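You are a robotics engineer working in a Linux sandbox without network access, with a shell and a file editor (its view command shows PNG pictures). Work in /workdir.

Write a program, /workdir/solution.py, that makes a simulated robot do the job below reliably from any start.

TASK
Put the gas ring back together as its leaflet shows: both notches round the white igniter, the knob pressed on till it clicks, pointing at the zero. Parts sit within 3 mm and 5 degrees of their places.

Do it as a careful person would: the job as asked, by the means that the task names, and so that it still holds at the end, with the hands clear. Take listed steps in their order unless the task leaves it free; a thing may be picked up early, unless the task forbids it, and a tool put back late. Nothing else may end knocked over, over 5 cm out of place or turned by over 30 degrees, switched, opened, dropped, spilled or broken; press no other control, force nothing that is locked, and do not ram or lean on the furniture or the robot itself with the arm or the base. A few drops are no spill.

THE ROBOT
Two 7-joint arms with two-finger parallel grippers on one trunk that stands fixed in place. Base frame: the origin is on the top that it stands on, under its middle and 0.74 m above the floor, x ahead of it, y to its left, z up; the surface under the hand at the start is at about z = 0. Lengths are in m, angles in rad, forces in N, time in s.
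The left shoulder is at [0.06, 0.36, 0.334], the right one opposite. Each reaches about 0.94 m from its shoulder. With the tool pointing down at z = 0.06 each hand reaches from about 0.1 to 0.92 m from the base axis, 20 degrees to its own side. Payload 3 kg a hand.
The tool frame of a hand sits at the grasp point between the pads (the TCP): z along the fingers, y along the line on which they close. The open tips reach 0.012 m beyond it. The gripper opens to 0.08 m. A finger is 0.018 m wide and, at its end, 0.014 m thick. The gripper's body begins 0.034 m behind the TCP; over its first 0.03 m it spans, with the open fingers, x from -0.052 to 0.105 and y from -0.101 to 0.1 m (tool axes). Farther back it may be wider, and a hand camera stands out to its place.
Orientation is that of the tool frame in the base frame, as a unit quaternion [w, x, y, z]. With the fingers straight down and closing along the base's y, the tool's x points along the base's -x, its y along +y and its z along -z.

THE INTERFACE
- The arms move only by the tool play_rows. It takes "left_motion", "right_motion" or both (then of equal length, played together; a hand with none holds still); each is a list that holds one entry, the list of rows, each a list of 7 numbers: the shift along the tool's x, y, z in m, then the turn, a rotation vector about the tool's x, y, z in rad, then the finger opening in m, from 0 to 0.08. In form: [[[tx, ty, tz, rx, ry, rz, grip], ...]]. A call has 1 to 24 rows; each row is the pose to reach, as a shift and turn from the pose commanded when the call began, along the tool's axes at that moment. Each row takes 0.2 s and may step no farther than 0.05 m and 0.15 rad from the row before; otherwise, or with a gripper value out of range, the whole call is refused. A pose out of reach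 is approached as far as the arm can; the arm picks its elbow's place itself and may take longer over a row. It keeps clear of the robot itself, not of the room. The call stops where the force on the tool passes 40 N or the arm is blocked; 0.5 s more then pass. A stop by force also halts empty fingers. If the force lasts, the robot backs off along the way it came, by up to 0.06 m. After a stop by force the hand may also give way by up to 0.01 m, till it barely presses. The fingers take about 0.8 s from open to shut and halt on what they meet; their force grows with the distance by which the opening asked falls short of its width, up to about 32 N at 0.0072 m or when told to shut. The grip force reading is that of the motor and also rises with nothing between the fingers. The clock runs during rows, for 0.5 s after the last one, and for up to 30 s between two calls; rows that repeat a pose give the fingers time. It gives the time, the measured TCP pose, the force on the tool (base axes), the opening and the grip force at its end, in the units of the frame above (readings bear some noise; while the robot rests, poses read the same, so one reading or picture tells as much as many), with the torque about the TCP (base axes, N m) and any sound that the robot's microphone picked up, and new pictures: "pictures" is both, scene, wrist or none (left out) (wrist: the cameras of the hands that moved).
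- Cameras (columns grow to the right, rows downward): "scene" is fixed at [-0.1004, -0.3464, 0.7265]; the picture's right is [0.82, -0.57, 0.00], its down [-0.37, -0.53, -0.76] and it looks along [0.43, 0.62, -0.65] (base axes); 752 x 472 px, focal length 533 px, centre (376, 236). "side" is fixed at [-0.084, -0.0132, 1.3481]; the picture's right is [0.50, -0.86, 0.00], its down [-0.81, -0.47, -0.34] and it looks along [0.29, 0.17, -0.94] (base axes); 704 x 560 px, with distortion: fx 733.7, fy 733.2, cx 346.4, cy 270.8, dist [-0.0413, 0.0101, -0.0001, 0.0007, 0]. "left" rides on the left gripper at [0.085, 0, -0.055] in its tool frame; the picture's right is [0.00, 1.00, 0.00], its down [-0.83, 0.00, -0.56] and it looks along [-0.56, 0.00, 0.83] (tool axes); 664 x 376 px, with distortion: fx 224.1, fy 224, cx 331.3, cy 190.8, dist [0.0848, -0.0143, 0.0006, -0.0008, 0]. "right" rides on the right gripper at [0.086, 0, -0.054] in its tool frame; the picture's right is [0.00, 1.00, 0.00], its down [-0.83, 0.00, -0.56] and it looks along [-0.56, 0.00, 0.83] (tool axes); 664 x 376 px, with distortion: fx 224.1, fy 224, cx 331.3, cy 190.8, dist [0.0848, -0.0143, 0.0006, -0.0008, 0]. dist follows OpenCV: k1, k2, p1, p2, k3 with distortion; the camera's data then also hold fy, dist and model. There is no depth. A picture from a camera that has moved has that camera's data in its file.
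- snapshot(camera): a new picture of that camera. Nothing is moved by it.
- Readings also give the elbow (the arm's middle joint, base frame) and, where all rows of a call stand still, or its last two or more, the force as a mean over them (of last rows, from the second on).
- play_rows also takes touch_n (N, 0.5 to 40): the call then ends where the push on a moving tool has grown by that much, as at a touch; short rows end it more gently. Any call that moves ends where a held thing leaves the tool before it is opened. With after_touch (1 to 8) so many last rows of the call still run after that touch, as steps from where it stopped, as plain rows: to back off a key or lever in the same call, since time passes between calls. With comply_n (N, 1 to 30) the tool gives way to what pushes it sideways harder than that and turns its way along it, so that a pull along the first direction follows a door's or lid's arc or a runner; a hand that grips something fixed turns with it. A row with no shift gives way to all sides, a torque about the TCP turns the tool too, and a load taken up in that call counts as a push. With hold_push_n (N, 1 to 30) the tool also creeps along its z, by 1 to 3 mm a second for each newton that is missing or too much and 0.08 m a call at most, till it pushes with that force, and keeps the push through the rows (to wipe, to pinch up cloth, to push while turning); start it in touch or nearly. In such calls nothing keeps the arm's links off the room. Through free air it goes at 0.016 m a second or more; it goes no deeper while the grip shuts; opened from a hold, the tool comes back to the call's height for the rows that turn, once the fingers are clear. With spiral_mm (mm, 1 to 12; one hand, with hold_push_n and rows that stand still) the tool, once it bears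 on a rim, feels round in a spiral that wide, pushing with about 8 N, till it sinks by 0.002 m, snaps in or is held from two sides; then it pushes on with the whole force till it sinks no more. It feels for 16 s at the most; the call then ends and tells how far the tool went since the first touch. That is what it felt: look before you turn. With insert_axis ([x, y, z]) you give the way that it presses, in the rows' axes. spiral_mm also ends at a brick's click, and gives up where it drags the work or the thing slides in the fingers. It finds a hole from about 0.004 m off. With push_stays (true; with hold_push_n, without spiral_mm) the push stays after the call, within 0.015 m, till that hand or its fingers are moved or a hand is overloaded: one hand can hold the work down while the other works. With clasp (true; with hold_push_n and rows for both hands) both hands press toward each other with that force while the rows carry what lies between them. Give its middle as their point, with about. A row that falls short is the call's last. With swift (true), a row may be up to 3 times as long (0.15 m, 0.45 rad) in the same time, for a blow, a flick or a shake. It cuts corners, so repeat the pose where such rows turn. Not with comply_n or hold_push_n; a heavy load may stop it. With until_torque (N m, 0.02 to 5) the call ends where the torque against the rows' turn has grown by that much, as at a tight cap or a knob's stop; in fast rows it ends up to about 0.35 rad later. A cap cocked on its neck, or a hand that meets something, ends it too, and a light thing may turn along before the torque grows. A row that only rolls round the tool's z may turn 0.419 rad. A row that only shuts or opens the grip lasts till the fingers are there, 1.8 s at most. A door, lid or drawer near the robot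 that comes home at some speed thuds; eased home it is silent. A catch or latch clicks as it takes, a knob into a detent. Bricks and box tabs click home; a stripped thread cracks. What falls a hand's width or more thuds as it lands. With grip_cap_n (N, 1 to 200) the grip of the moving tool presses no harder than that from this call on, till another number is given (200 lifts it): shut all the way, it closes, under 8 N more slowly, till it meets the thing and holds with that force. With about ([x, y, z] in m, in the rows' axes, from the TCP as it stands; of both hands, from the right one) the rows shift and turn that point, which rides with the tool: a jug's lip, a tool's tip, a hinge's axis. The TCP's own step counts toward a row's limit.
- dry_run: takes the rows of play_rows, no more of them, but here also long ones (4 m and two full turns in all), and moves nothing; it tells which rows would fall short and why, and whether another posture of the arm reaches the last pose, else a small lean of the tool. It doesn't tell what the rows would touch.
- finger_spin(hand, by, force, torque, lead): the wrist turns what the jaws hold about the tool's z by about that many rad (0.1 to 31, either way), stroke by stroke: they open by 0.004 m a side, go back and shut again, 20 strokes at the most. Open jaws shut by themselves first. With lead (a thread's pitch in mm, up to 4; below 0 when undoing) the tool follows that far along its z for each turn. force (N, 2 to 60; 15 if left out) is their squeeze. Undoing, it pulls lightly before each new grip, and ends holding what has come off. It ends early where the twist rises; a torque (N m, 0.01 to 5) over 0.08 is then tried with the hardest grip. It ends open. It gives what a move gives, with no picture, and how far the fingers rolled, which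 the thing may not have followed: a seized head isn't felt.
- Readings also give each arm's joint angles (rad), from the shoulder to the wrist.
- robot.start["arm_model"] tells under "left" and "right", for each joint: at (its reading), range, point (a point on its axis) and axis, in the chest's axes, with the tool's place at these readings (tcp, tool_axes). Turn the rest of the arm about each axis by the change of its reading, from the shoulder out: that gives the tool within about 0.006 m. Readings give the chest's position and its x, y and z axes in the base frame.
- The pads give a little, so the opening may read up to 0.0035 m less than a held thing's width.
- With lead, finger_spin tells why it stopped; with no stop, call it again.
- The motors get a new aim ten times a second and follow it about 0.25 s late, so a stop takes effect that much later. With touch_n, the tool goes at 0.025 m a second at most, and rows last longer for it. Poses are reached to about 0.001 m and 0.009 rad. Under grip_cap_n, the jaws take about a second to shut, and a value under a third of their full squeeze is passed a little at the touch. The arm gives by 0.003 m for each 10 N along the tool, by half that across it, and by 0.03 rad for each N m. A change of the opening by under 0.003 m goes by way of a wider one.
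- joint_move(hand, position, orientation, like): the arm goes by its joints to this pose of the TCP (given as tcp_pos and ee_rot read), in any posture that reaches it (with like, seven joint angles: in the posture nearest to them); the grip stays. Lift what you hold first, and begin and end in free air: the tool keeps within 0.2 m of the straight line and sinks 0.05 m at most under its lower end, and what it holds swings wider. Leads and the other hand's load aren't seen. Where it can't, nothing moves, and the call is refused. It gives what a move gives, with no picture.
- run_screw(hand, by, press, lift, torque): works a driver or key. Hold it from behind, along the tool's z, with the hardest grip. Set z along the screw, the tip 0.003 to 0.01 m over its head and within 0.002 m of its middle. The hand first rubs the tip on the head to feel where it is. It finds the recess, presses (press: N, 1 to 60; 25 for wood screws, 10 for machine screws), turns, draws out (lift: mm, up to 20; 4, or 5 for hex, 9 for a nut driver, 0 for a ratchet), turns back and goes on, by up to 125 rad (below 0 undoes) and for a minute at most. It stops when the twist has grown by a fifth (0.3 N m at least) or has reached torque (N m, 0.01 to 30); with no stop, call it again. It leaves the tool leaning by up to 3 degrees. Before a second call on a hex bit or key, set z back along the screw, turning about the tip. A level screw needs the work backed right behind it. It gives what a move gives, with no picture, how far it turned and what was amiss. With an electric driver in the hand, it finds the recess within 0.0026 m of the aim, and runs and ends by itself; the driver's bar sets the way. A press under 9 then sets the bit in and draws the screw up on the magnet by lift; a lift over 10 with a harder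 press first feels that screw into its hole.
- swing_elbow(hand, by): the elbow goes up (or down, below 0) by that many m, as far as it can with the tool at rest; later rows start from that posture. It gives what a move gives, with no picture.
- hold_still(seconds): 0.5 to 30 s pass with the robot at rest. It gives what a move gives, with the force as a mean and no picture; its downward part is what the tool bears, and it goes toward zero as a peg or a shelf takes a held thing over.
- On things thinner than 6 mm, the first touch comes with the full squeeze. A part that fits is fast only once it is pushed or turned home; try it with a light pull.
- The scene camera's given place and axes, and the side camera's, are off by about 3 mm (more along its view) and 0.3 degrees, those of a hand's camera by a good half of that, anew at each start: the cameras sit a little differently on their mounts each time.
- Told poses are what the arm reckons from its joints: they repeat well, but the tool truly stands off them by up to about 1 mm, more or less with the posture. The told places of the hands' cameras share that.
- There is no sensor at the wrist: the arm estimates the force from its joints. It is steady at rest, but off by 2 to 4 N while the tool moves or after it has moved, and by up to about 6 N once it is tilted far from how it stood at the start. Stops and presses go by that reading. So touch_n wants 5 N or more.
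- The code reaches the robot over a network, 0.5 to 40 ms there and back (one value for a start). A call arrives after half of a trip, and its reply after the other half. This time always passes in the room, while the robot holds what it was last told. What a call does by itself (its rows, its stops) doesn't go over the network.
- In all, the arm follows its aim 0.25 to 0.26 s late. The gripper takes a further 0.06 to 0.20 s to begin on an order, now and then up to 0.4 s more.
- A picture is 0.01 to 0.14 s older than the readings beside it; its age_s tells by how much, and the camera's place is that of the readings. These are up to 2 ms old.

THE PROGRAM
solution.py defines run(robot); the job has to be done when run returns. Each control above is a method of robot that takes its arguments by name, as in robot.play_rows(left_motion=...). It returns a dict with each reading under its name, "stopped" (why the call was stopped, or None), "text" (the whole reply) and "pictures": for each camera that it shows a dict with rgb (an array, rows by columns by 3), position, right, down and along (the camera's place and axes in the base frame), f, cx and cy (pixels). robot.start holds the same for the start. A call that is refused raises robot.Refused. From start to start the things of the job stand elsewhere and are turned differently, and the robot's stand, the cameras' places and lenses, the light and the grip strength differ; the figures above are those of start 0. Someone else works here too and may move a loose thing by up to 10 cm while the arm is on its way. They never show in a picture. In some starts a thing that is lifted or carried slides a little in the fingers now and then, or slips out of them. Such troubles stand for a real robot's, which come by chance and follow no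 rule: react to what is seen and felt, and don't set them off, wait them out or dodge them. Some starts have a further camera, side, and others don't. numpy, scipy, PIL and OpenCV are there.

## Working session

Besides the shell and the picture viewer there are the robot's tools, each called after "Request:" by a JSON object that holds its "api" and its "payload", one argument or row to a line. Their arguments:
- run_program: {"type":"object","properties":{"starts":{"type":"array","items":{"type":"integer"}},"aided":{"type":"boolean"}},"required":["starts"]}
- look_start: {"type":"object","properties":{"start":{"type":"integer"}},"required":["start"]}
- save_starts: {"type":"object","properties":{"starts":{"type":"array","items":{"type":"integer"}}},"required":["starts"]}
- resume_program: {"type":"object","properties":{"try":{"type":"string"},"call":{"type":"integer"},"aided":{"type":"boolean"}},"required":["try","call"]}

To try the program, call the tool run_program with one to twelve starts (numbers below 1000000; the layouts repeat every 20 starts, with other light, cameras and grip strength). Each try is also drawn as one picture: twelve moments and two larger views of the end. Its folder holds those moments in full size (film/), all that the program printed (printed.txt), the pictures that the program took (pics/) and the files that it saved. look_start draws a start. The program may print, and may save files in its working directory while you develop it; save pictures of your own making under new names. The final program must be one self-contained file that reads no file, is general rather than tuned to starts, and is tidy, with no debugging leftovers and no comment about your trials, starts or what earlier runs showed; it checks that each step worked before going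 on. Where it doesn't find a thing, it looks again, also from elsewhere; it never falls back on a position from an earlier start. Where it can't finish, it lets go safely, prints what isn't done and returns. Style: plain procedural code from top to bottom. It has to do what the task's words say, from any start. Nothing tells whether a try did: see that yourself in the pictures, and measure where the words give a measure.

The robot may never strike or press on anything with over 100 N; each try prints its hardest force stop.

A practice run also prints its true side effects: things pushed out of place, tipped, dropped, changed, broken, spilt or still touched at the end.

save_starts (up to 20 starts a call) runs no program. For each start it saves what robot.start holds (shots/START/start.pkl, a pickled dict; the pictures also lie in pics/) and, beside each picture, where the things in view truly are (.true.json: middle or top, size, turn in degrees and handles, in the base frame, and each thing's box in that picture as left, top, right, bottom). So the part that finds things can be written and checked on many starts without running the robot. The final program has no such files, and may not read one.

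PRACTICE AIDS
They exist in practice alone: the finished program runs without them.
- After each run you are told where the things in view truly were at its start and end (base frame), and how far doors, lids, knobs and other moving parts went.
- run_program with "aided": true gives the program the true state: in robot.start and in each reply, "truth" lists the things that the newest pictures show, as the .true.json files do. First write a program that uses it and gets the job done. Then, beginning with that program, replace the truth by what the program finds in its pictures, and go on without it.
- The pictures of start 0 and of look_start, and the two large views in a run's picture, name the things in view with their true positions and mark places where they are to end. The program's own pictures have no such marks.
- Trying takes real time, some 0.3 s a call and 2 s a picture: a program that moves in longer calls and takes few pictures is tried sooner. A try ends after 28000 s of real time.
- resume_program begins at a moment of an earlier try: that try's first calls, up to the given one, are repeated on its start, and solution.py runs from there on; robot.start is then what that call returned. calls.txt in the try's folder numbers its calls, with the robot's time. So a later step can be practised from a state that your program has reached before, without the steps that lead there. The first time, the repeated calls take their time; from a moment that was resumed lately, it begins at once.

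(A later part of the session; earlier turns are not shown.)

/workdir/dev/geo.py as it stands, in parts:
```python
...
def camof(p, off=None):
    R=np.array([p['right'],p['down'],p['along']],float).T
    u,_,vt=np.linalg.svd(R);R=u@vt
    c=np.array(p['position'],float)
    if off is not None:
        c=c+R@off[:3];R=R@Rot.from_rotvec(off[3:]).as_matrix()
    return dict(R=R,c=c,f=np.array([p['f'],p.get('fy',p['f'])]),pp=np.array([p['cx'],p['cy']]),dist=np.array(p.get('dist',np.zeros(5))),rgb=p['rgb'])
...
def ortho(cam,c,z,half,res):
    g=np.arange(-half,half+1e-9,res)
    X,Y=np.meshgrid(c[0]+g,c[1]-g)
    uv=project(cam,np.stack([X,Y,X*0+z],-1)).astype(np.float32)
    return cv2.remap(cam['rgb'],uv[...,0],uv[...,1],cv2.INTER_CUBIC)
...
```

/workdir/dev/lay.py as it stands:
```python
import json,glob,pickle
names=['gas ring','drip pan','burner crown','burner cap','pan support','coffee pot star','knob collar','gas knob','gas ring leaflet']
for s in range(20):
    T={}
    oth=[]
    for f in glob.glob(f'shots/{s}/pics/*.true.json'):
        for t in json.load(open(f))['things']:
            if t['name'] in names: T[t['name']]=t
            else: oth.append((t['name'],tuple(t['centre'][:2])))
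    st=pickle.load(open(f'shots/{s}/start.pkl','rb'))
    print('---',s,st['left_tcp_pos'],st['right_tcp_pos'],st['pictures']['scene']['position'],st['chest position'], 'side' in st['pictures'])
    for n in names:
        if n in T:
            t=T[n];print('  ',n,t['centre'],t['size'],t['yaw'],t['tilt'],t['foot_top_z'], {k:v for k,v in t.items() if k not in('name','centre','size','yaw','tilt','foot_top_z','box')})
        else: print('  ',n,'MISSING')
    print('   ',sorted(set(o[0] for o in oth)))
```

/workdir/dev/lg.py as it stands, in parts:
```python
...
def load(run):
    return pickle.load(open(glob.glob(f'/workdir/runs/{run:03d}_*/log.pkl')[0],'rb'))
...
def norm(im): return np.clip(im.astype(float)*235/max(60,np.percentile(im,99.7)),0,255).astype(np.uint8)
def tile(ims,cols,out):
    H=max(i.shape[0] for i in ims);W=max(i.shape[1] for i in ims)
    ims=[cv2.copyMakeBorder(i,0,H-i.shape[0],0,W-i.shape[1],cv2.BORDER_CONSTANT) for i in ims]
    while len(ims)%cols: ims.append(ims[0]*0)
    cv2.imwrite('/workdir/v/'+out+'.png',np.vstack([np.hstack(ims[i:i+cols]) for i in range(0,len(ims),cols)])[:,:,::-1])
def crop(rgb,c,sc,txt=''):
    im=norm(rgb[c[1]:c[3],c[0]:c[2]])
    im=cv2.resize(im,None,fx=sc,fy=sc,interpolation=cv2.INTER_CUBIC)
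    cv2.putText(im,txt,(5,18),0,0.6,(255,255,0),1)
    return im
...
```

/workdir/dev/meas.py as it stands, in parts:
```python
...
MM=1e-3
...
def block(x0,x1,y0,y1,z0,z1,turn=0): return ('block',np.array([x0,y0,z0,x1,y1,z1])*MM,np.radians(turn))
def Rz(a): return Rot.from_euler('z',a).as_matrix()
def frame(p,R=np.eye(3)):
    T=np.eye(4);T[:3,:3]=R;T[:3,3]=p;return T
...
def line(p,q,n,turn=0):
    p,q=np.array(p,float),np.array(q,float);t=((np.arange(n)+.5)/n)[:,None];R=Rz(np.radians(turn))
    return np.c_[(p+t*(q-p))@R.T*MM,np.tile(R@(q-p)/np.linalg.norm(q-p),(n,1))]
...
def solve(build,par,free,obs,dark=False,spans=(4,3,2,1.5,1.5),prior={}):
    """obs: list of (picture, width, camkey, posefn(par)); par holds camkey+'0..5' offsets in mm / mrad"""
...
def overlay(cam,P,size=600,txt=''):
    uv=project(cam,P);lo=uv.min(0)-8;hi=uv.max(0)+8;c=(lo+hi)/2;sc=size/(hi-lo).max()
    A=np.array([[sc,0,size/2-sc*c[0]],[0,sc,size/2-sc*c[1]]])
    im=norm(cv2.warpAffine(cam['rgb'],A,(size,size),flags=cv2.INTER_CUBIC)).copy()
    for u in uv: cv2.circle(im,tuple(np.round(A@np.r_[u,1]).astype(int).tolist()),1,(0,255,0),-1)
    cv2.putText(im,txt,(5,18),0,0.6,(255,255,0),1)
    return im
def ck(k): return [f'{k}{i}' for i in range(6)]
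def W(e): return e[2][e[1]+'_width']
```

View /workdir/start0/pics/000_scene.png

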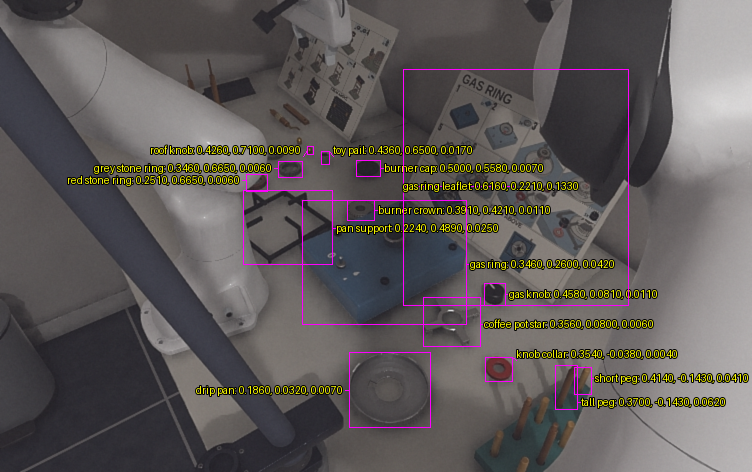

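```bash
cd /workdir/dev; cat > t.py <<'E'
from meas import *
L=load(7)
for i,e in enumerate(L): print(i,e[0],e[1],[ (t['centre'],t['yaw']) for t in e[3].get('truth',[]) if t['name']=='pan support'])
tile([norm(pic(L[i])['rgb']) for i in (10,11,12,13,14,15,16,17,7)],3,'a')
L=load(3)
for i,e in enumerate(L): print(i,e[0],e[1])
tile([norm(pic(L[i])['rgb']) for i in range(9)],3,'b')
E
python t.py; python lay.py 2>/dev/null | head -0; cd ..; python dev/lay.py | grep -v "^    \[" | awk '{print}' | cut -c1-60 | head -40
```

```text
0 hand-90 left [([0.264, 0.12, 0.025], 83.0)]
1 hand-45 left [([0.264, 0.12, 0.025], 83.0)]
2 hand0 left [([0.264, 0.12, 0.025], 83.0)]
3 hand45 left [([0.264, 0.12, 0.025], 83.0)]
4 hand90 left [([0.264, 0.12, 0.025], 83.0)]
5 hand180 left [([0.264, 0.12, 0.025], 83.0)]
6 drip pan above right [([0.264, 0.12, 0.025], 83.0)]
7 drip pan gripped right [([0.264, 0.12, 0.025], 83.0)]
8 drip pan lifted right [([0.264, 0.12, 0.025], 83.0)]
9 drip pan side left [([0.264, 0.12, 0.025], 83.0)]
10 support left [([0.264, 0.12, 0.025], 83.0)]
11 support left [([0.264, 0.12, 0.025], 83.0)]
12 support left [([0.264, 0.12, 0.025], 83.0)]
13 support left [([0.264, 0.12, 0.025], 83.0)]
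14 support left [([0.264, 0.12, 0.025], 83.0)]
15 pan support above left [([0.195, 0.17, 0.025], 81.0)]
16 pan support gripped left [([0.195, 0.17, 0.025], 81.0)]
17 pan support lifted left [([0.195, 0.17, 0.025], 81.0)]
18 pan support side right [([0.195, 0.17, 0.025], 81.0)]
19 pan support side-45 right [([0.195, 0.17, 0.025], 81.0)]
20 pan support side-90 right [([0.195, 0.17, 0.025], 81.0)]
0 leaf left
1 leafU left
2 leafU left
3 leafU left
4 leafL left
5 leafL left
6 leafL left
7 stove left
8 burner left
9 spindle left
10 crown left
11 crown left
12 rparts right
13 pan right
14 star right
--- 0 [0.3536, 0.5034, 0.3524] [0.5566, 0.0522, 0.3528] [-0.
   gas ring [0.346, 0.26, 0.042] [0.2, 0.264, 0.083] -90.0 0
   drip pan [0.186, 0.032, 0.007] [0.124, 0.124, 0.013] 128.
   burner crown [0.391, 0.421, 0.011] [0.057, 0.057, 0.022] 
   burner cap [0.5, 0.558, 0.007] [0.058, 0.058, 0.014] -35.
   pan support [0.224, 0.489, 0.025] [0.163, 0.163, 0.05] 10
   coffee pot star [0.356, 0.08, 0.006] [0.104, 0.104, 0.012
   knob collar [0.354, -0.038, 0.004] [0.039, 0.039, 0.008] 
   gas knob [0.458, 0.081, 0.011] [0.036, 0.036, 0.022] -100
   gas ring leaflet [0.616, 0.221, 0.133] [0.42, 0.193, 0.26
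--- 1 [0.5702, 0.0497, 0.2996] [0.4989, -0.3748, 0.3076] [ 0
   gas ring MISSING
   drip pan [0.272, -0.242, 0.007] [0.124, 0.124, 0.013] 162
   burner crown [0.365, 0.112, 0.011] [0.057, 0.057, 0.022] 
   burner cap [0.585, 0.252, 0.007] [0.058, 0.058, 0.014] 11
   pan support [0.215, 0.161, 0.025] [0.163, 0.163, 0.05] 92
   coffee pot star [0.436, -0.215, 0.006] [0.104, 0.104, 0.0
   knob collar [0.199, -0.365, 0.004] [0.039, 0.039, 0.008] 
   gas knob [0.405, -0.341, 0.011] [0.036, 0.036, 0.022] -10
   gas ring leaflet [0.622, -0.036, 0.133] [0.42, 0.193, 0.2
--- 2 [0.6677, 0.1451, 0.2924] [0.3854, -0.3451, 0.2856] [ 0
   gas ring MISSING
   drip pan [0.119, -0.212, 0.007] [0.124, 0.124, 0.013] 84.
   burner crown [0.399, 0.121, 0.011] [0.057, 0.057, 0.022] 
   burner cap [0.496, 0.275, 0.007] [0.058, 0.058, 0.014] 65
   pan support [0.253, 0.169, 0.025] [0.163, 0.163, 0.05] -1
   coffee pot star [0.431, -0.236, 0.006] [0.104, 0.104, 0.0
   knob collar [0.548, -0.279, 0.004] [0.039, 0.039, 0.008] 
   gas knob [0.608, -0.344, 0.011] [0.036, 0.036, 0.022] -74
   gas ring leaflet [0.632, -0.021, 0.133] [0.42, 0.193, 0.2
--- 3 [0.5135, 0.1229, 0.3058] [0.4904, -0.2297, 0.2965] [0.
   gas ring [0.346, 0.06, 0.042] [0.2, 0.264, 0.083] -90.0 0
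   drip pan [0.268, -0.156, 0.007] [0.124, 0.124, 0.013] -17
   burner crown [0.438, 0.27, 0.011] [0.057, 0.057, 0.022] 1
   burner cap [0.412, 0.36, 0.007] [0.058, 0.058, 0.014] 114
   pan support [0.229, 0.28, 0.025] [0.163, 0.163, 0.05] -99
   coffee pot star [0.436, -0.115, 0.006] [0.104, 0.104, 0.0
   knob collar [0.322, -0.277, 0.004] [0.039, 0.039, 0.008] 
   gas knob [0.487, -0.312, 0.011] [0.036, 0.036, 0.022] 9.0
   gas ring leaflet [0.63, 0.06, 0.133] [0.42, 0.193, 0.265]
```

View /workdir/v/a.png

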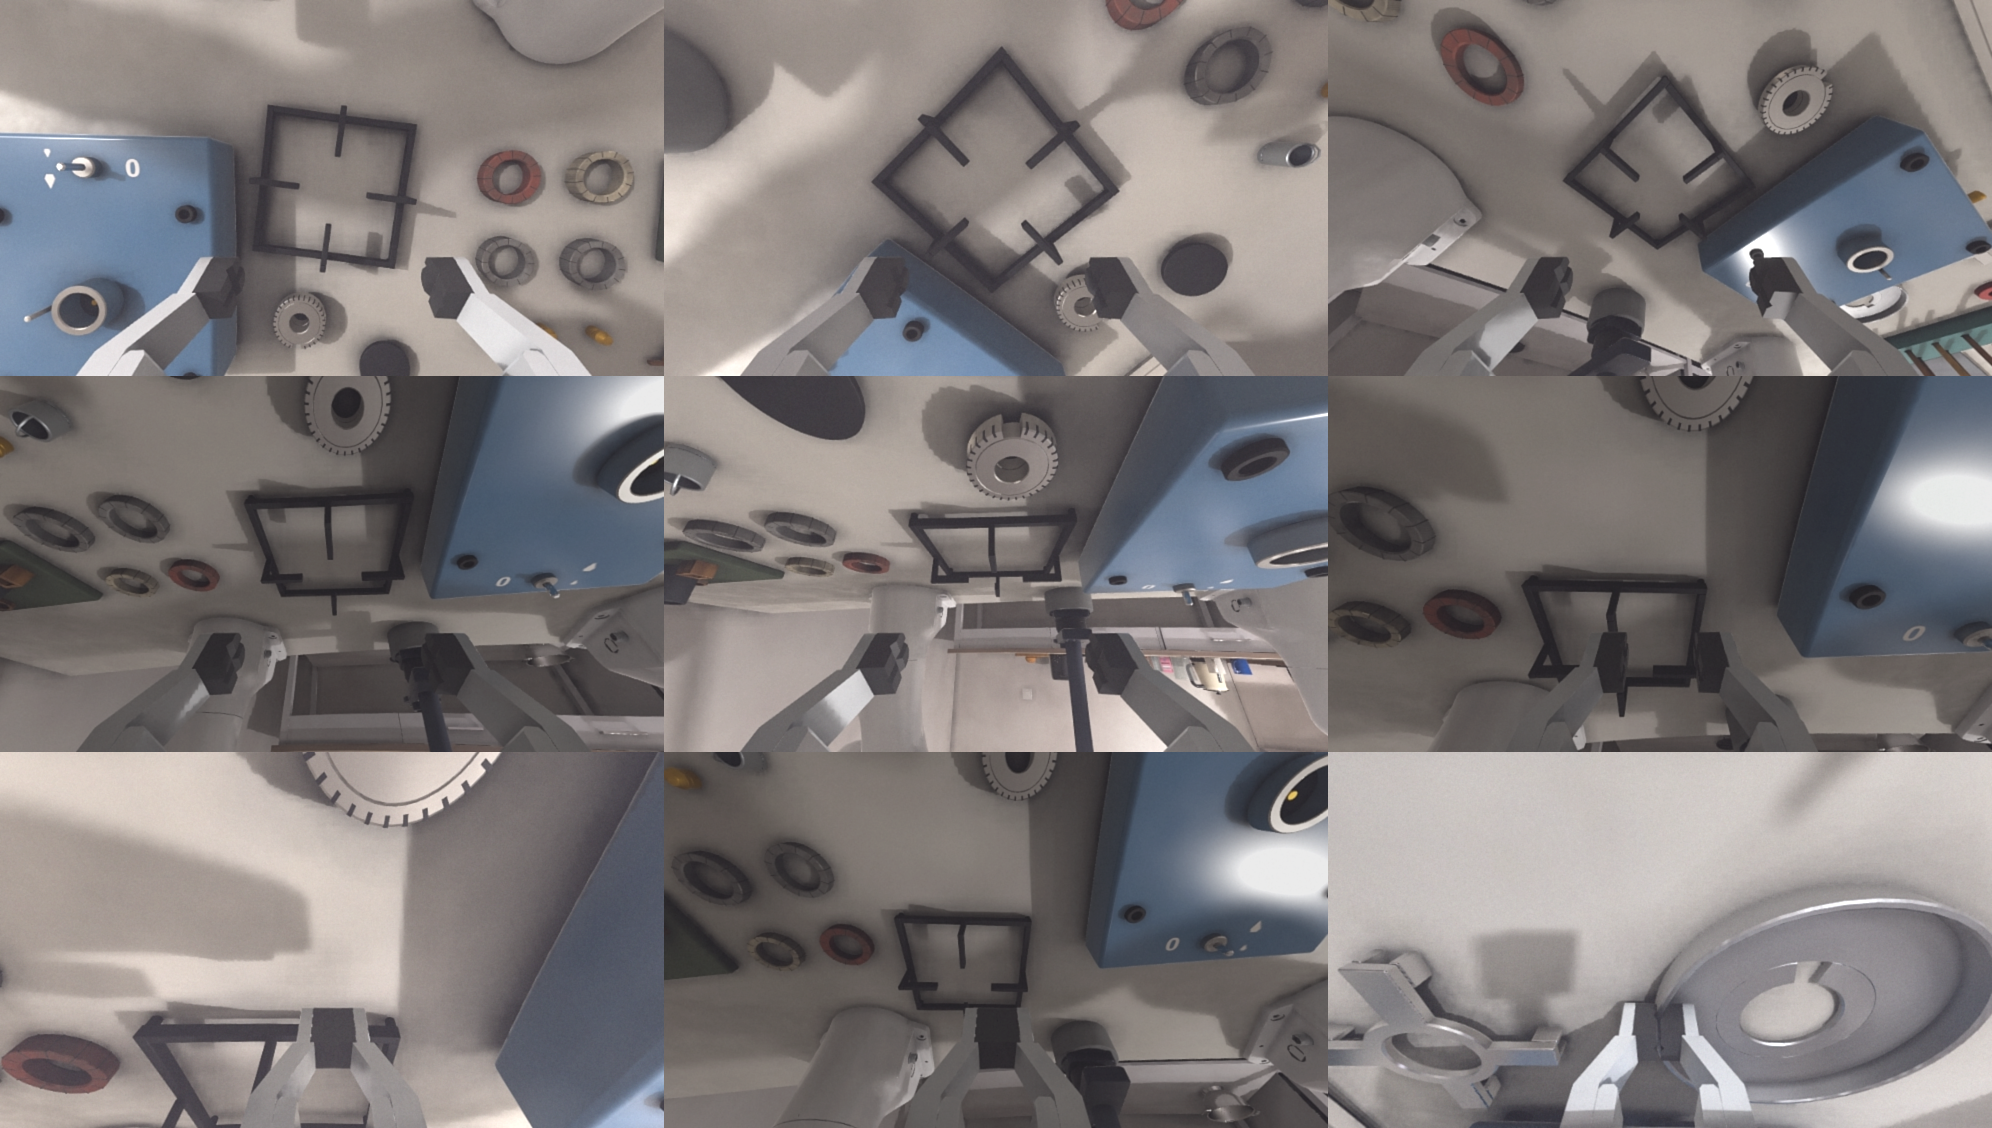

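View /workdir/v/b.png

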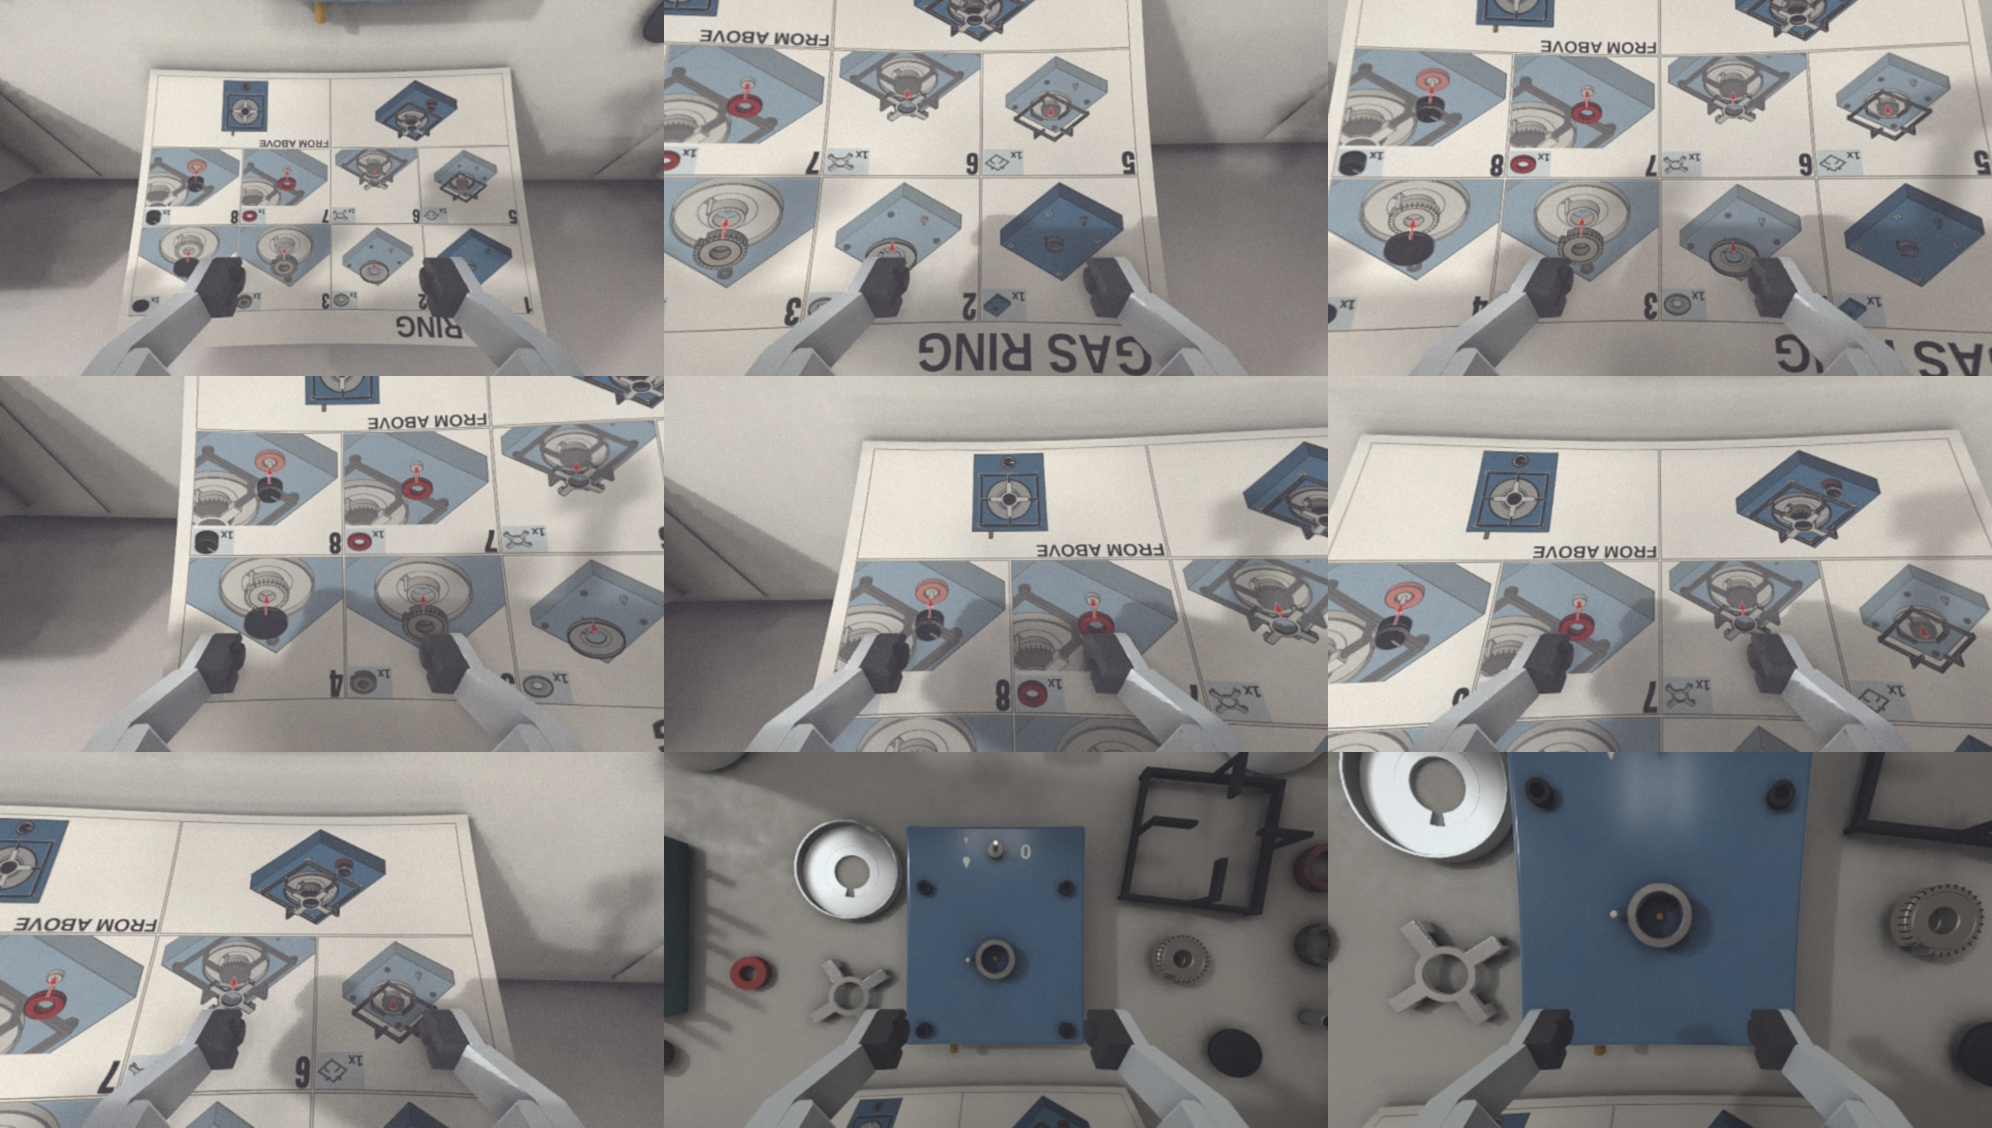

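```bash
cd /workdir/dev; cat > m2.py <<'E'
from meas import *
L=load(7);L3=load(3)
def table(q): return frame(np.array([q['X'],q['Y'],q.get('Z',0)])*MM,Rz(np.radians(q['A'])))
def sup(q):
    globals().update(q)
    E=[];so=[]
    for t in (0,90,180,270):
        so+=[block(xi,xo,-xo,xo,z0,z1,t),block(pi_,po,-w,w,z1,zt,t),block(xt,po,-w,w,zf,zt,t),block(78-f,78+f,78-f,78+f,0,z0,t)]
        for x in (xi,xo):
            for z in (z0,z1): E.append(line((x,-72,z),(x,72,z),24,t))
        for s in (-w,w):
            for z in (zf,zt): E.append(line((xt+1,s,z),(74,s,z),10,t))
            for x in (pi_,po): E.append(line((x,s,z1+2),(x,s,zf-1),6,t))
            E.append(line((xt,s,zf+1),(xt,s,zt-1),3,t))
        for z in (zf,zt): E.append(line((xt,-w+1,z),(xt,w-1,z),2,t))
        E.append(line((po,-w+1,zt),(po,w-1,zt),2,t))
        for a in (-f,f):
            for b in (-f,f): E.append(line((78+a,78+b,1),(78+a,78+b,z0-1),3,t))
    return np.vstack(E),so
q=dict(xi=75,xo=81,z0=10,z1=18,pi_=74,po=81,w=3,zt=50,zf=42,xt=36,f=3,X=264,Y=120,A=83);fr=list(q)
obs=[(pic(L[i]),W(L[i]),'l',table) for i in (10,11,12,13,14)]
solve(sup,q,['X','Y','A']+ck('l'),obs,spans=(5,4,3),dark=True)
o=solve(sup,q,fr+ck('l'),obs,spans=(3,3,2,2,1.5,1.5),dark=True)
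ims=[overlay(*x,600) for x in o]
ims.append(crop(pic(L[16])['rgb'],(120,230,280,376),4))
tile(ims,3,'a')
ims=[]
cr=[t for t in L[14][3]['truth'] if t['name']=='burner crown'][0];print(cr)
for i in (10,12,13,14):
    cam=camof(pic(L[i]),np.array([q[k] for k in ck('l')])*MM)
    im=norm(ortho(cam,cr['centre'],0.022,0.04,0.000125))
    M=cv2.getRotationMatrix2D((320,320),-cr['yaw'],1)
    ims.append(cv2.warpAffine(im,M,(641,641)))
tile(ims,2,'b')
E
python m2.py
```

```text
{'X': 263.2, 'Y': 119.01, 'A': 83.13, 'l0': -1.33, 'l1': -0.38, 'l2': 1.23, 'l3': -2.52, 'l4': 3.74, 'l5': -6.57} n 1466 med 0.209
{'xi': 74.62, 'xo': 81.39, 'z0': 9.48, 'z1': 17.42, 'pi_': 74.93, 'po': 81.14, 'w': 2.89, 'zt': 50.81, 'zf': 42.16, 'xt': 34.25, 'f': 2.58, 'X': 263.23, 'Y': 119.08, 'A': 83.0, 'l0': -1.03, 'l1': 0.35, 'l2': 1.11, 'l3': 0.71, 'l4': 2.38, 'l5': -4.52} n 1475 med 0.101
{'name': 'burner crown', 'centre': [0.414, 0.084, 0.011], 'size': [0.057, 0.057, 0.022], 'yaw': -7.0, 'tilt': 0, 'foot_top_z': [0.0, 0.022]}
```

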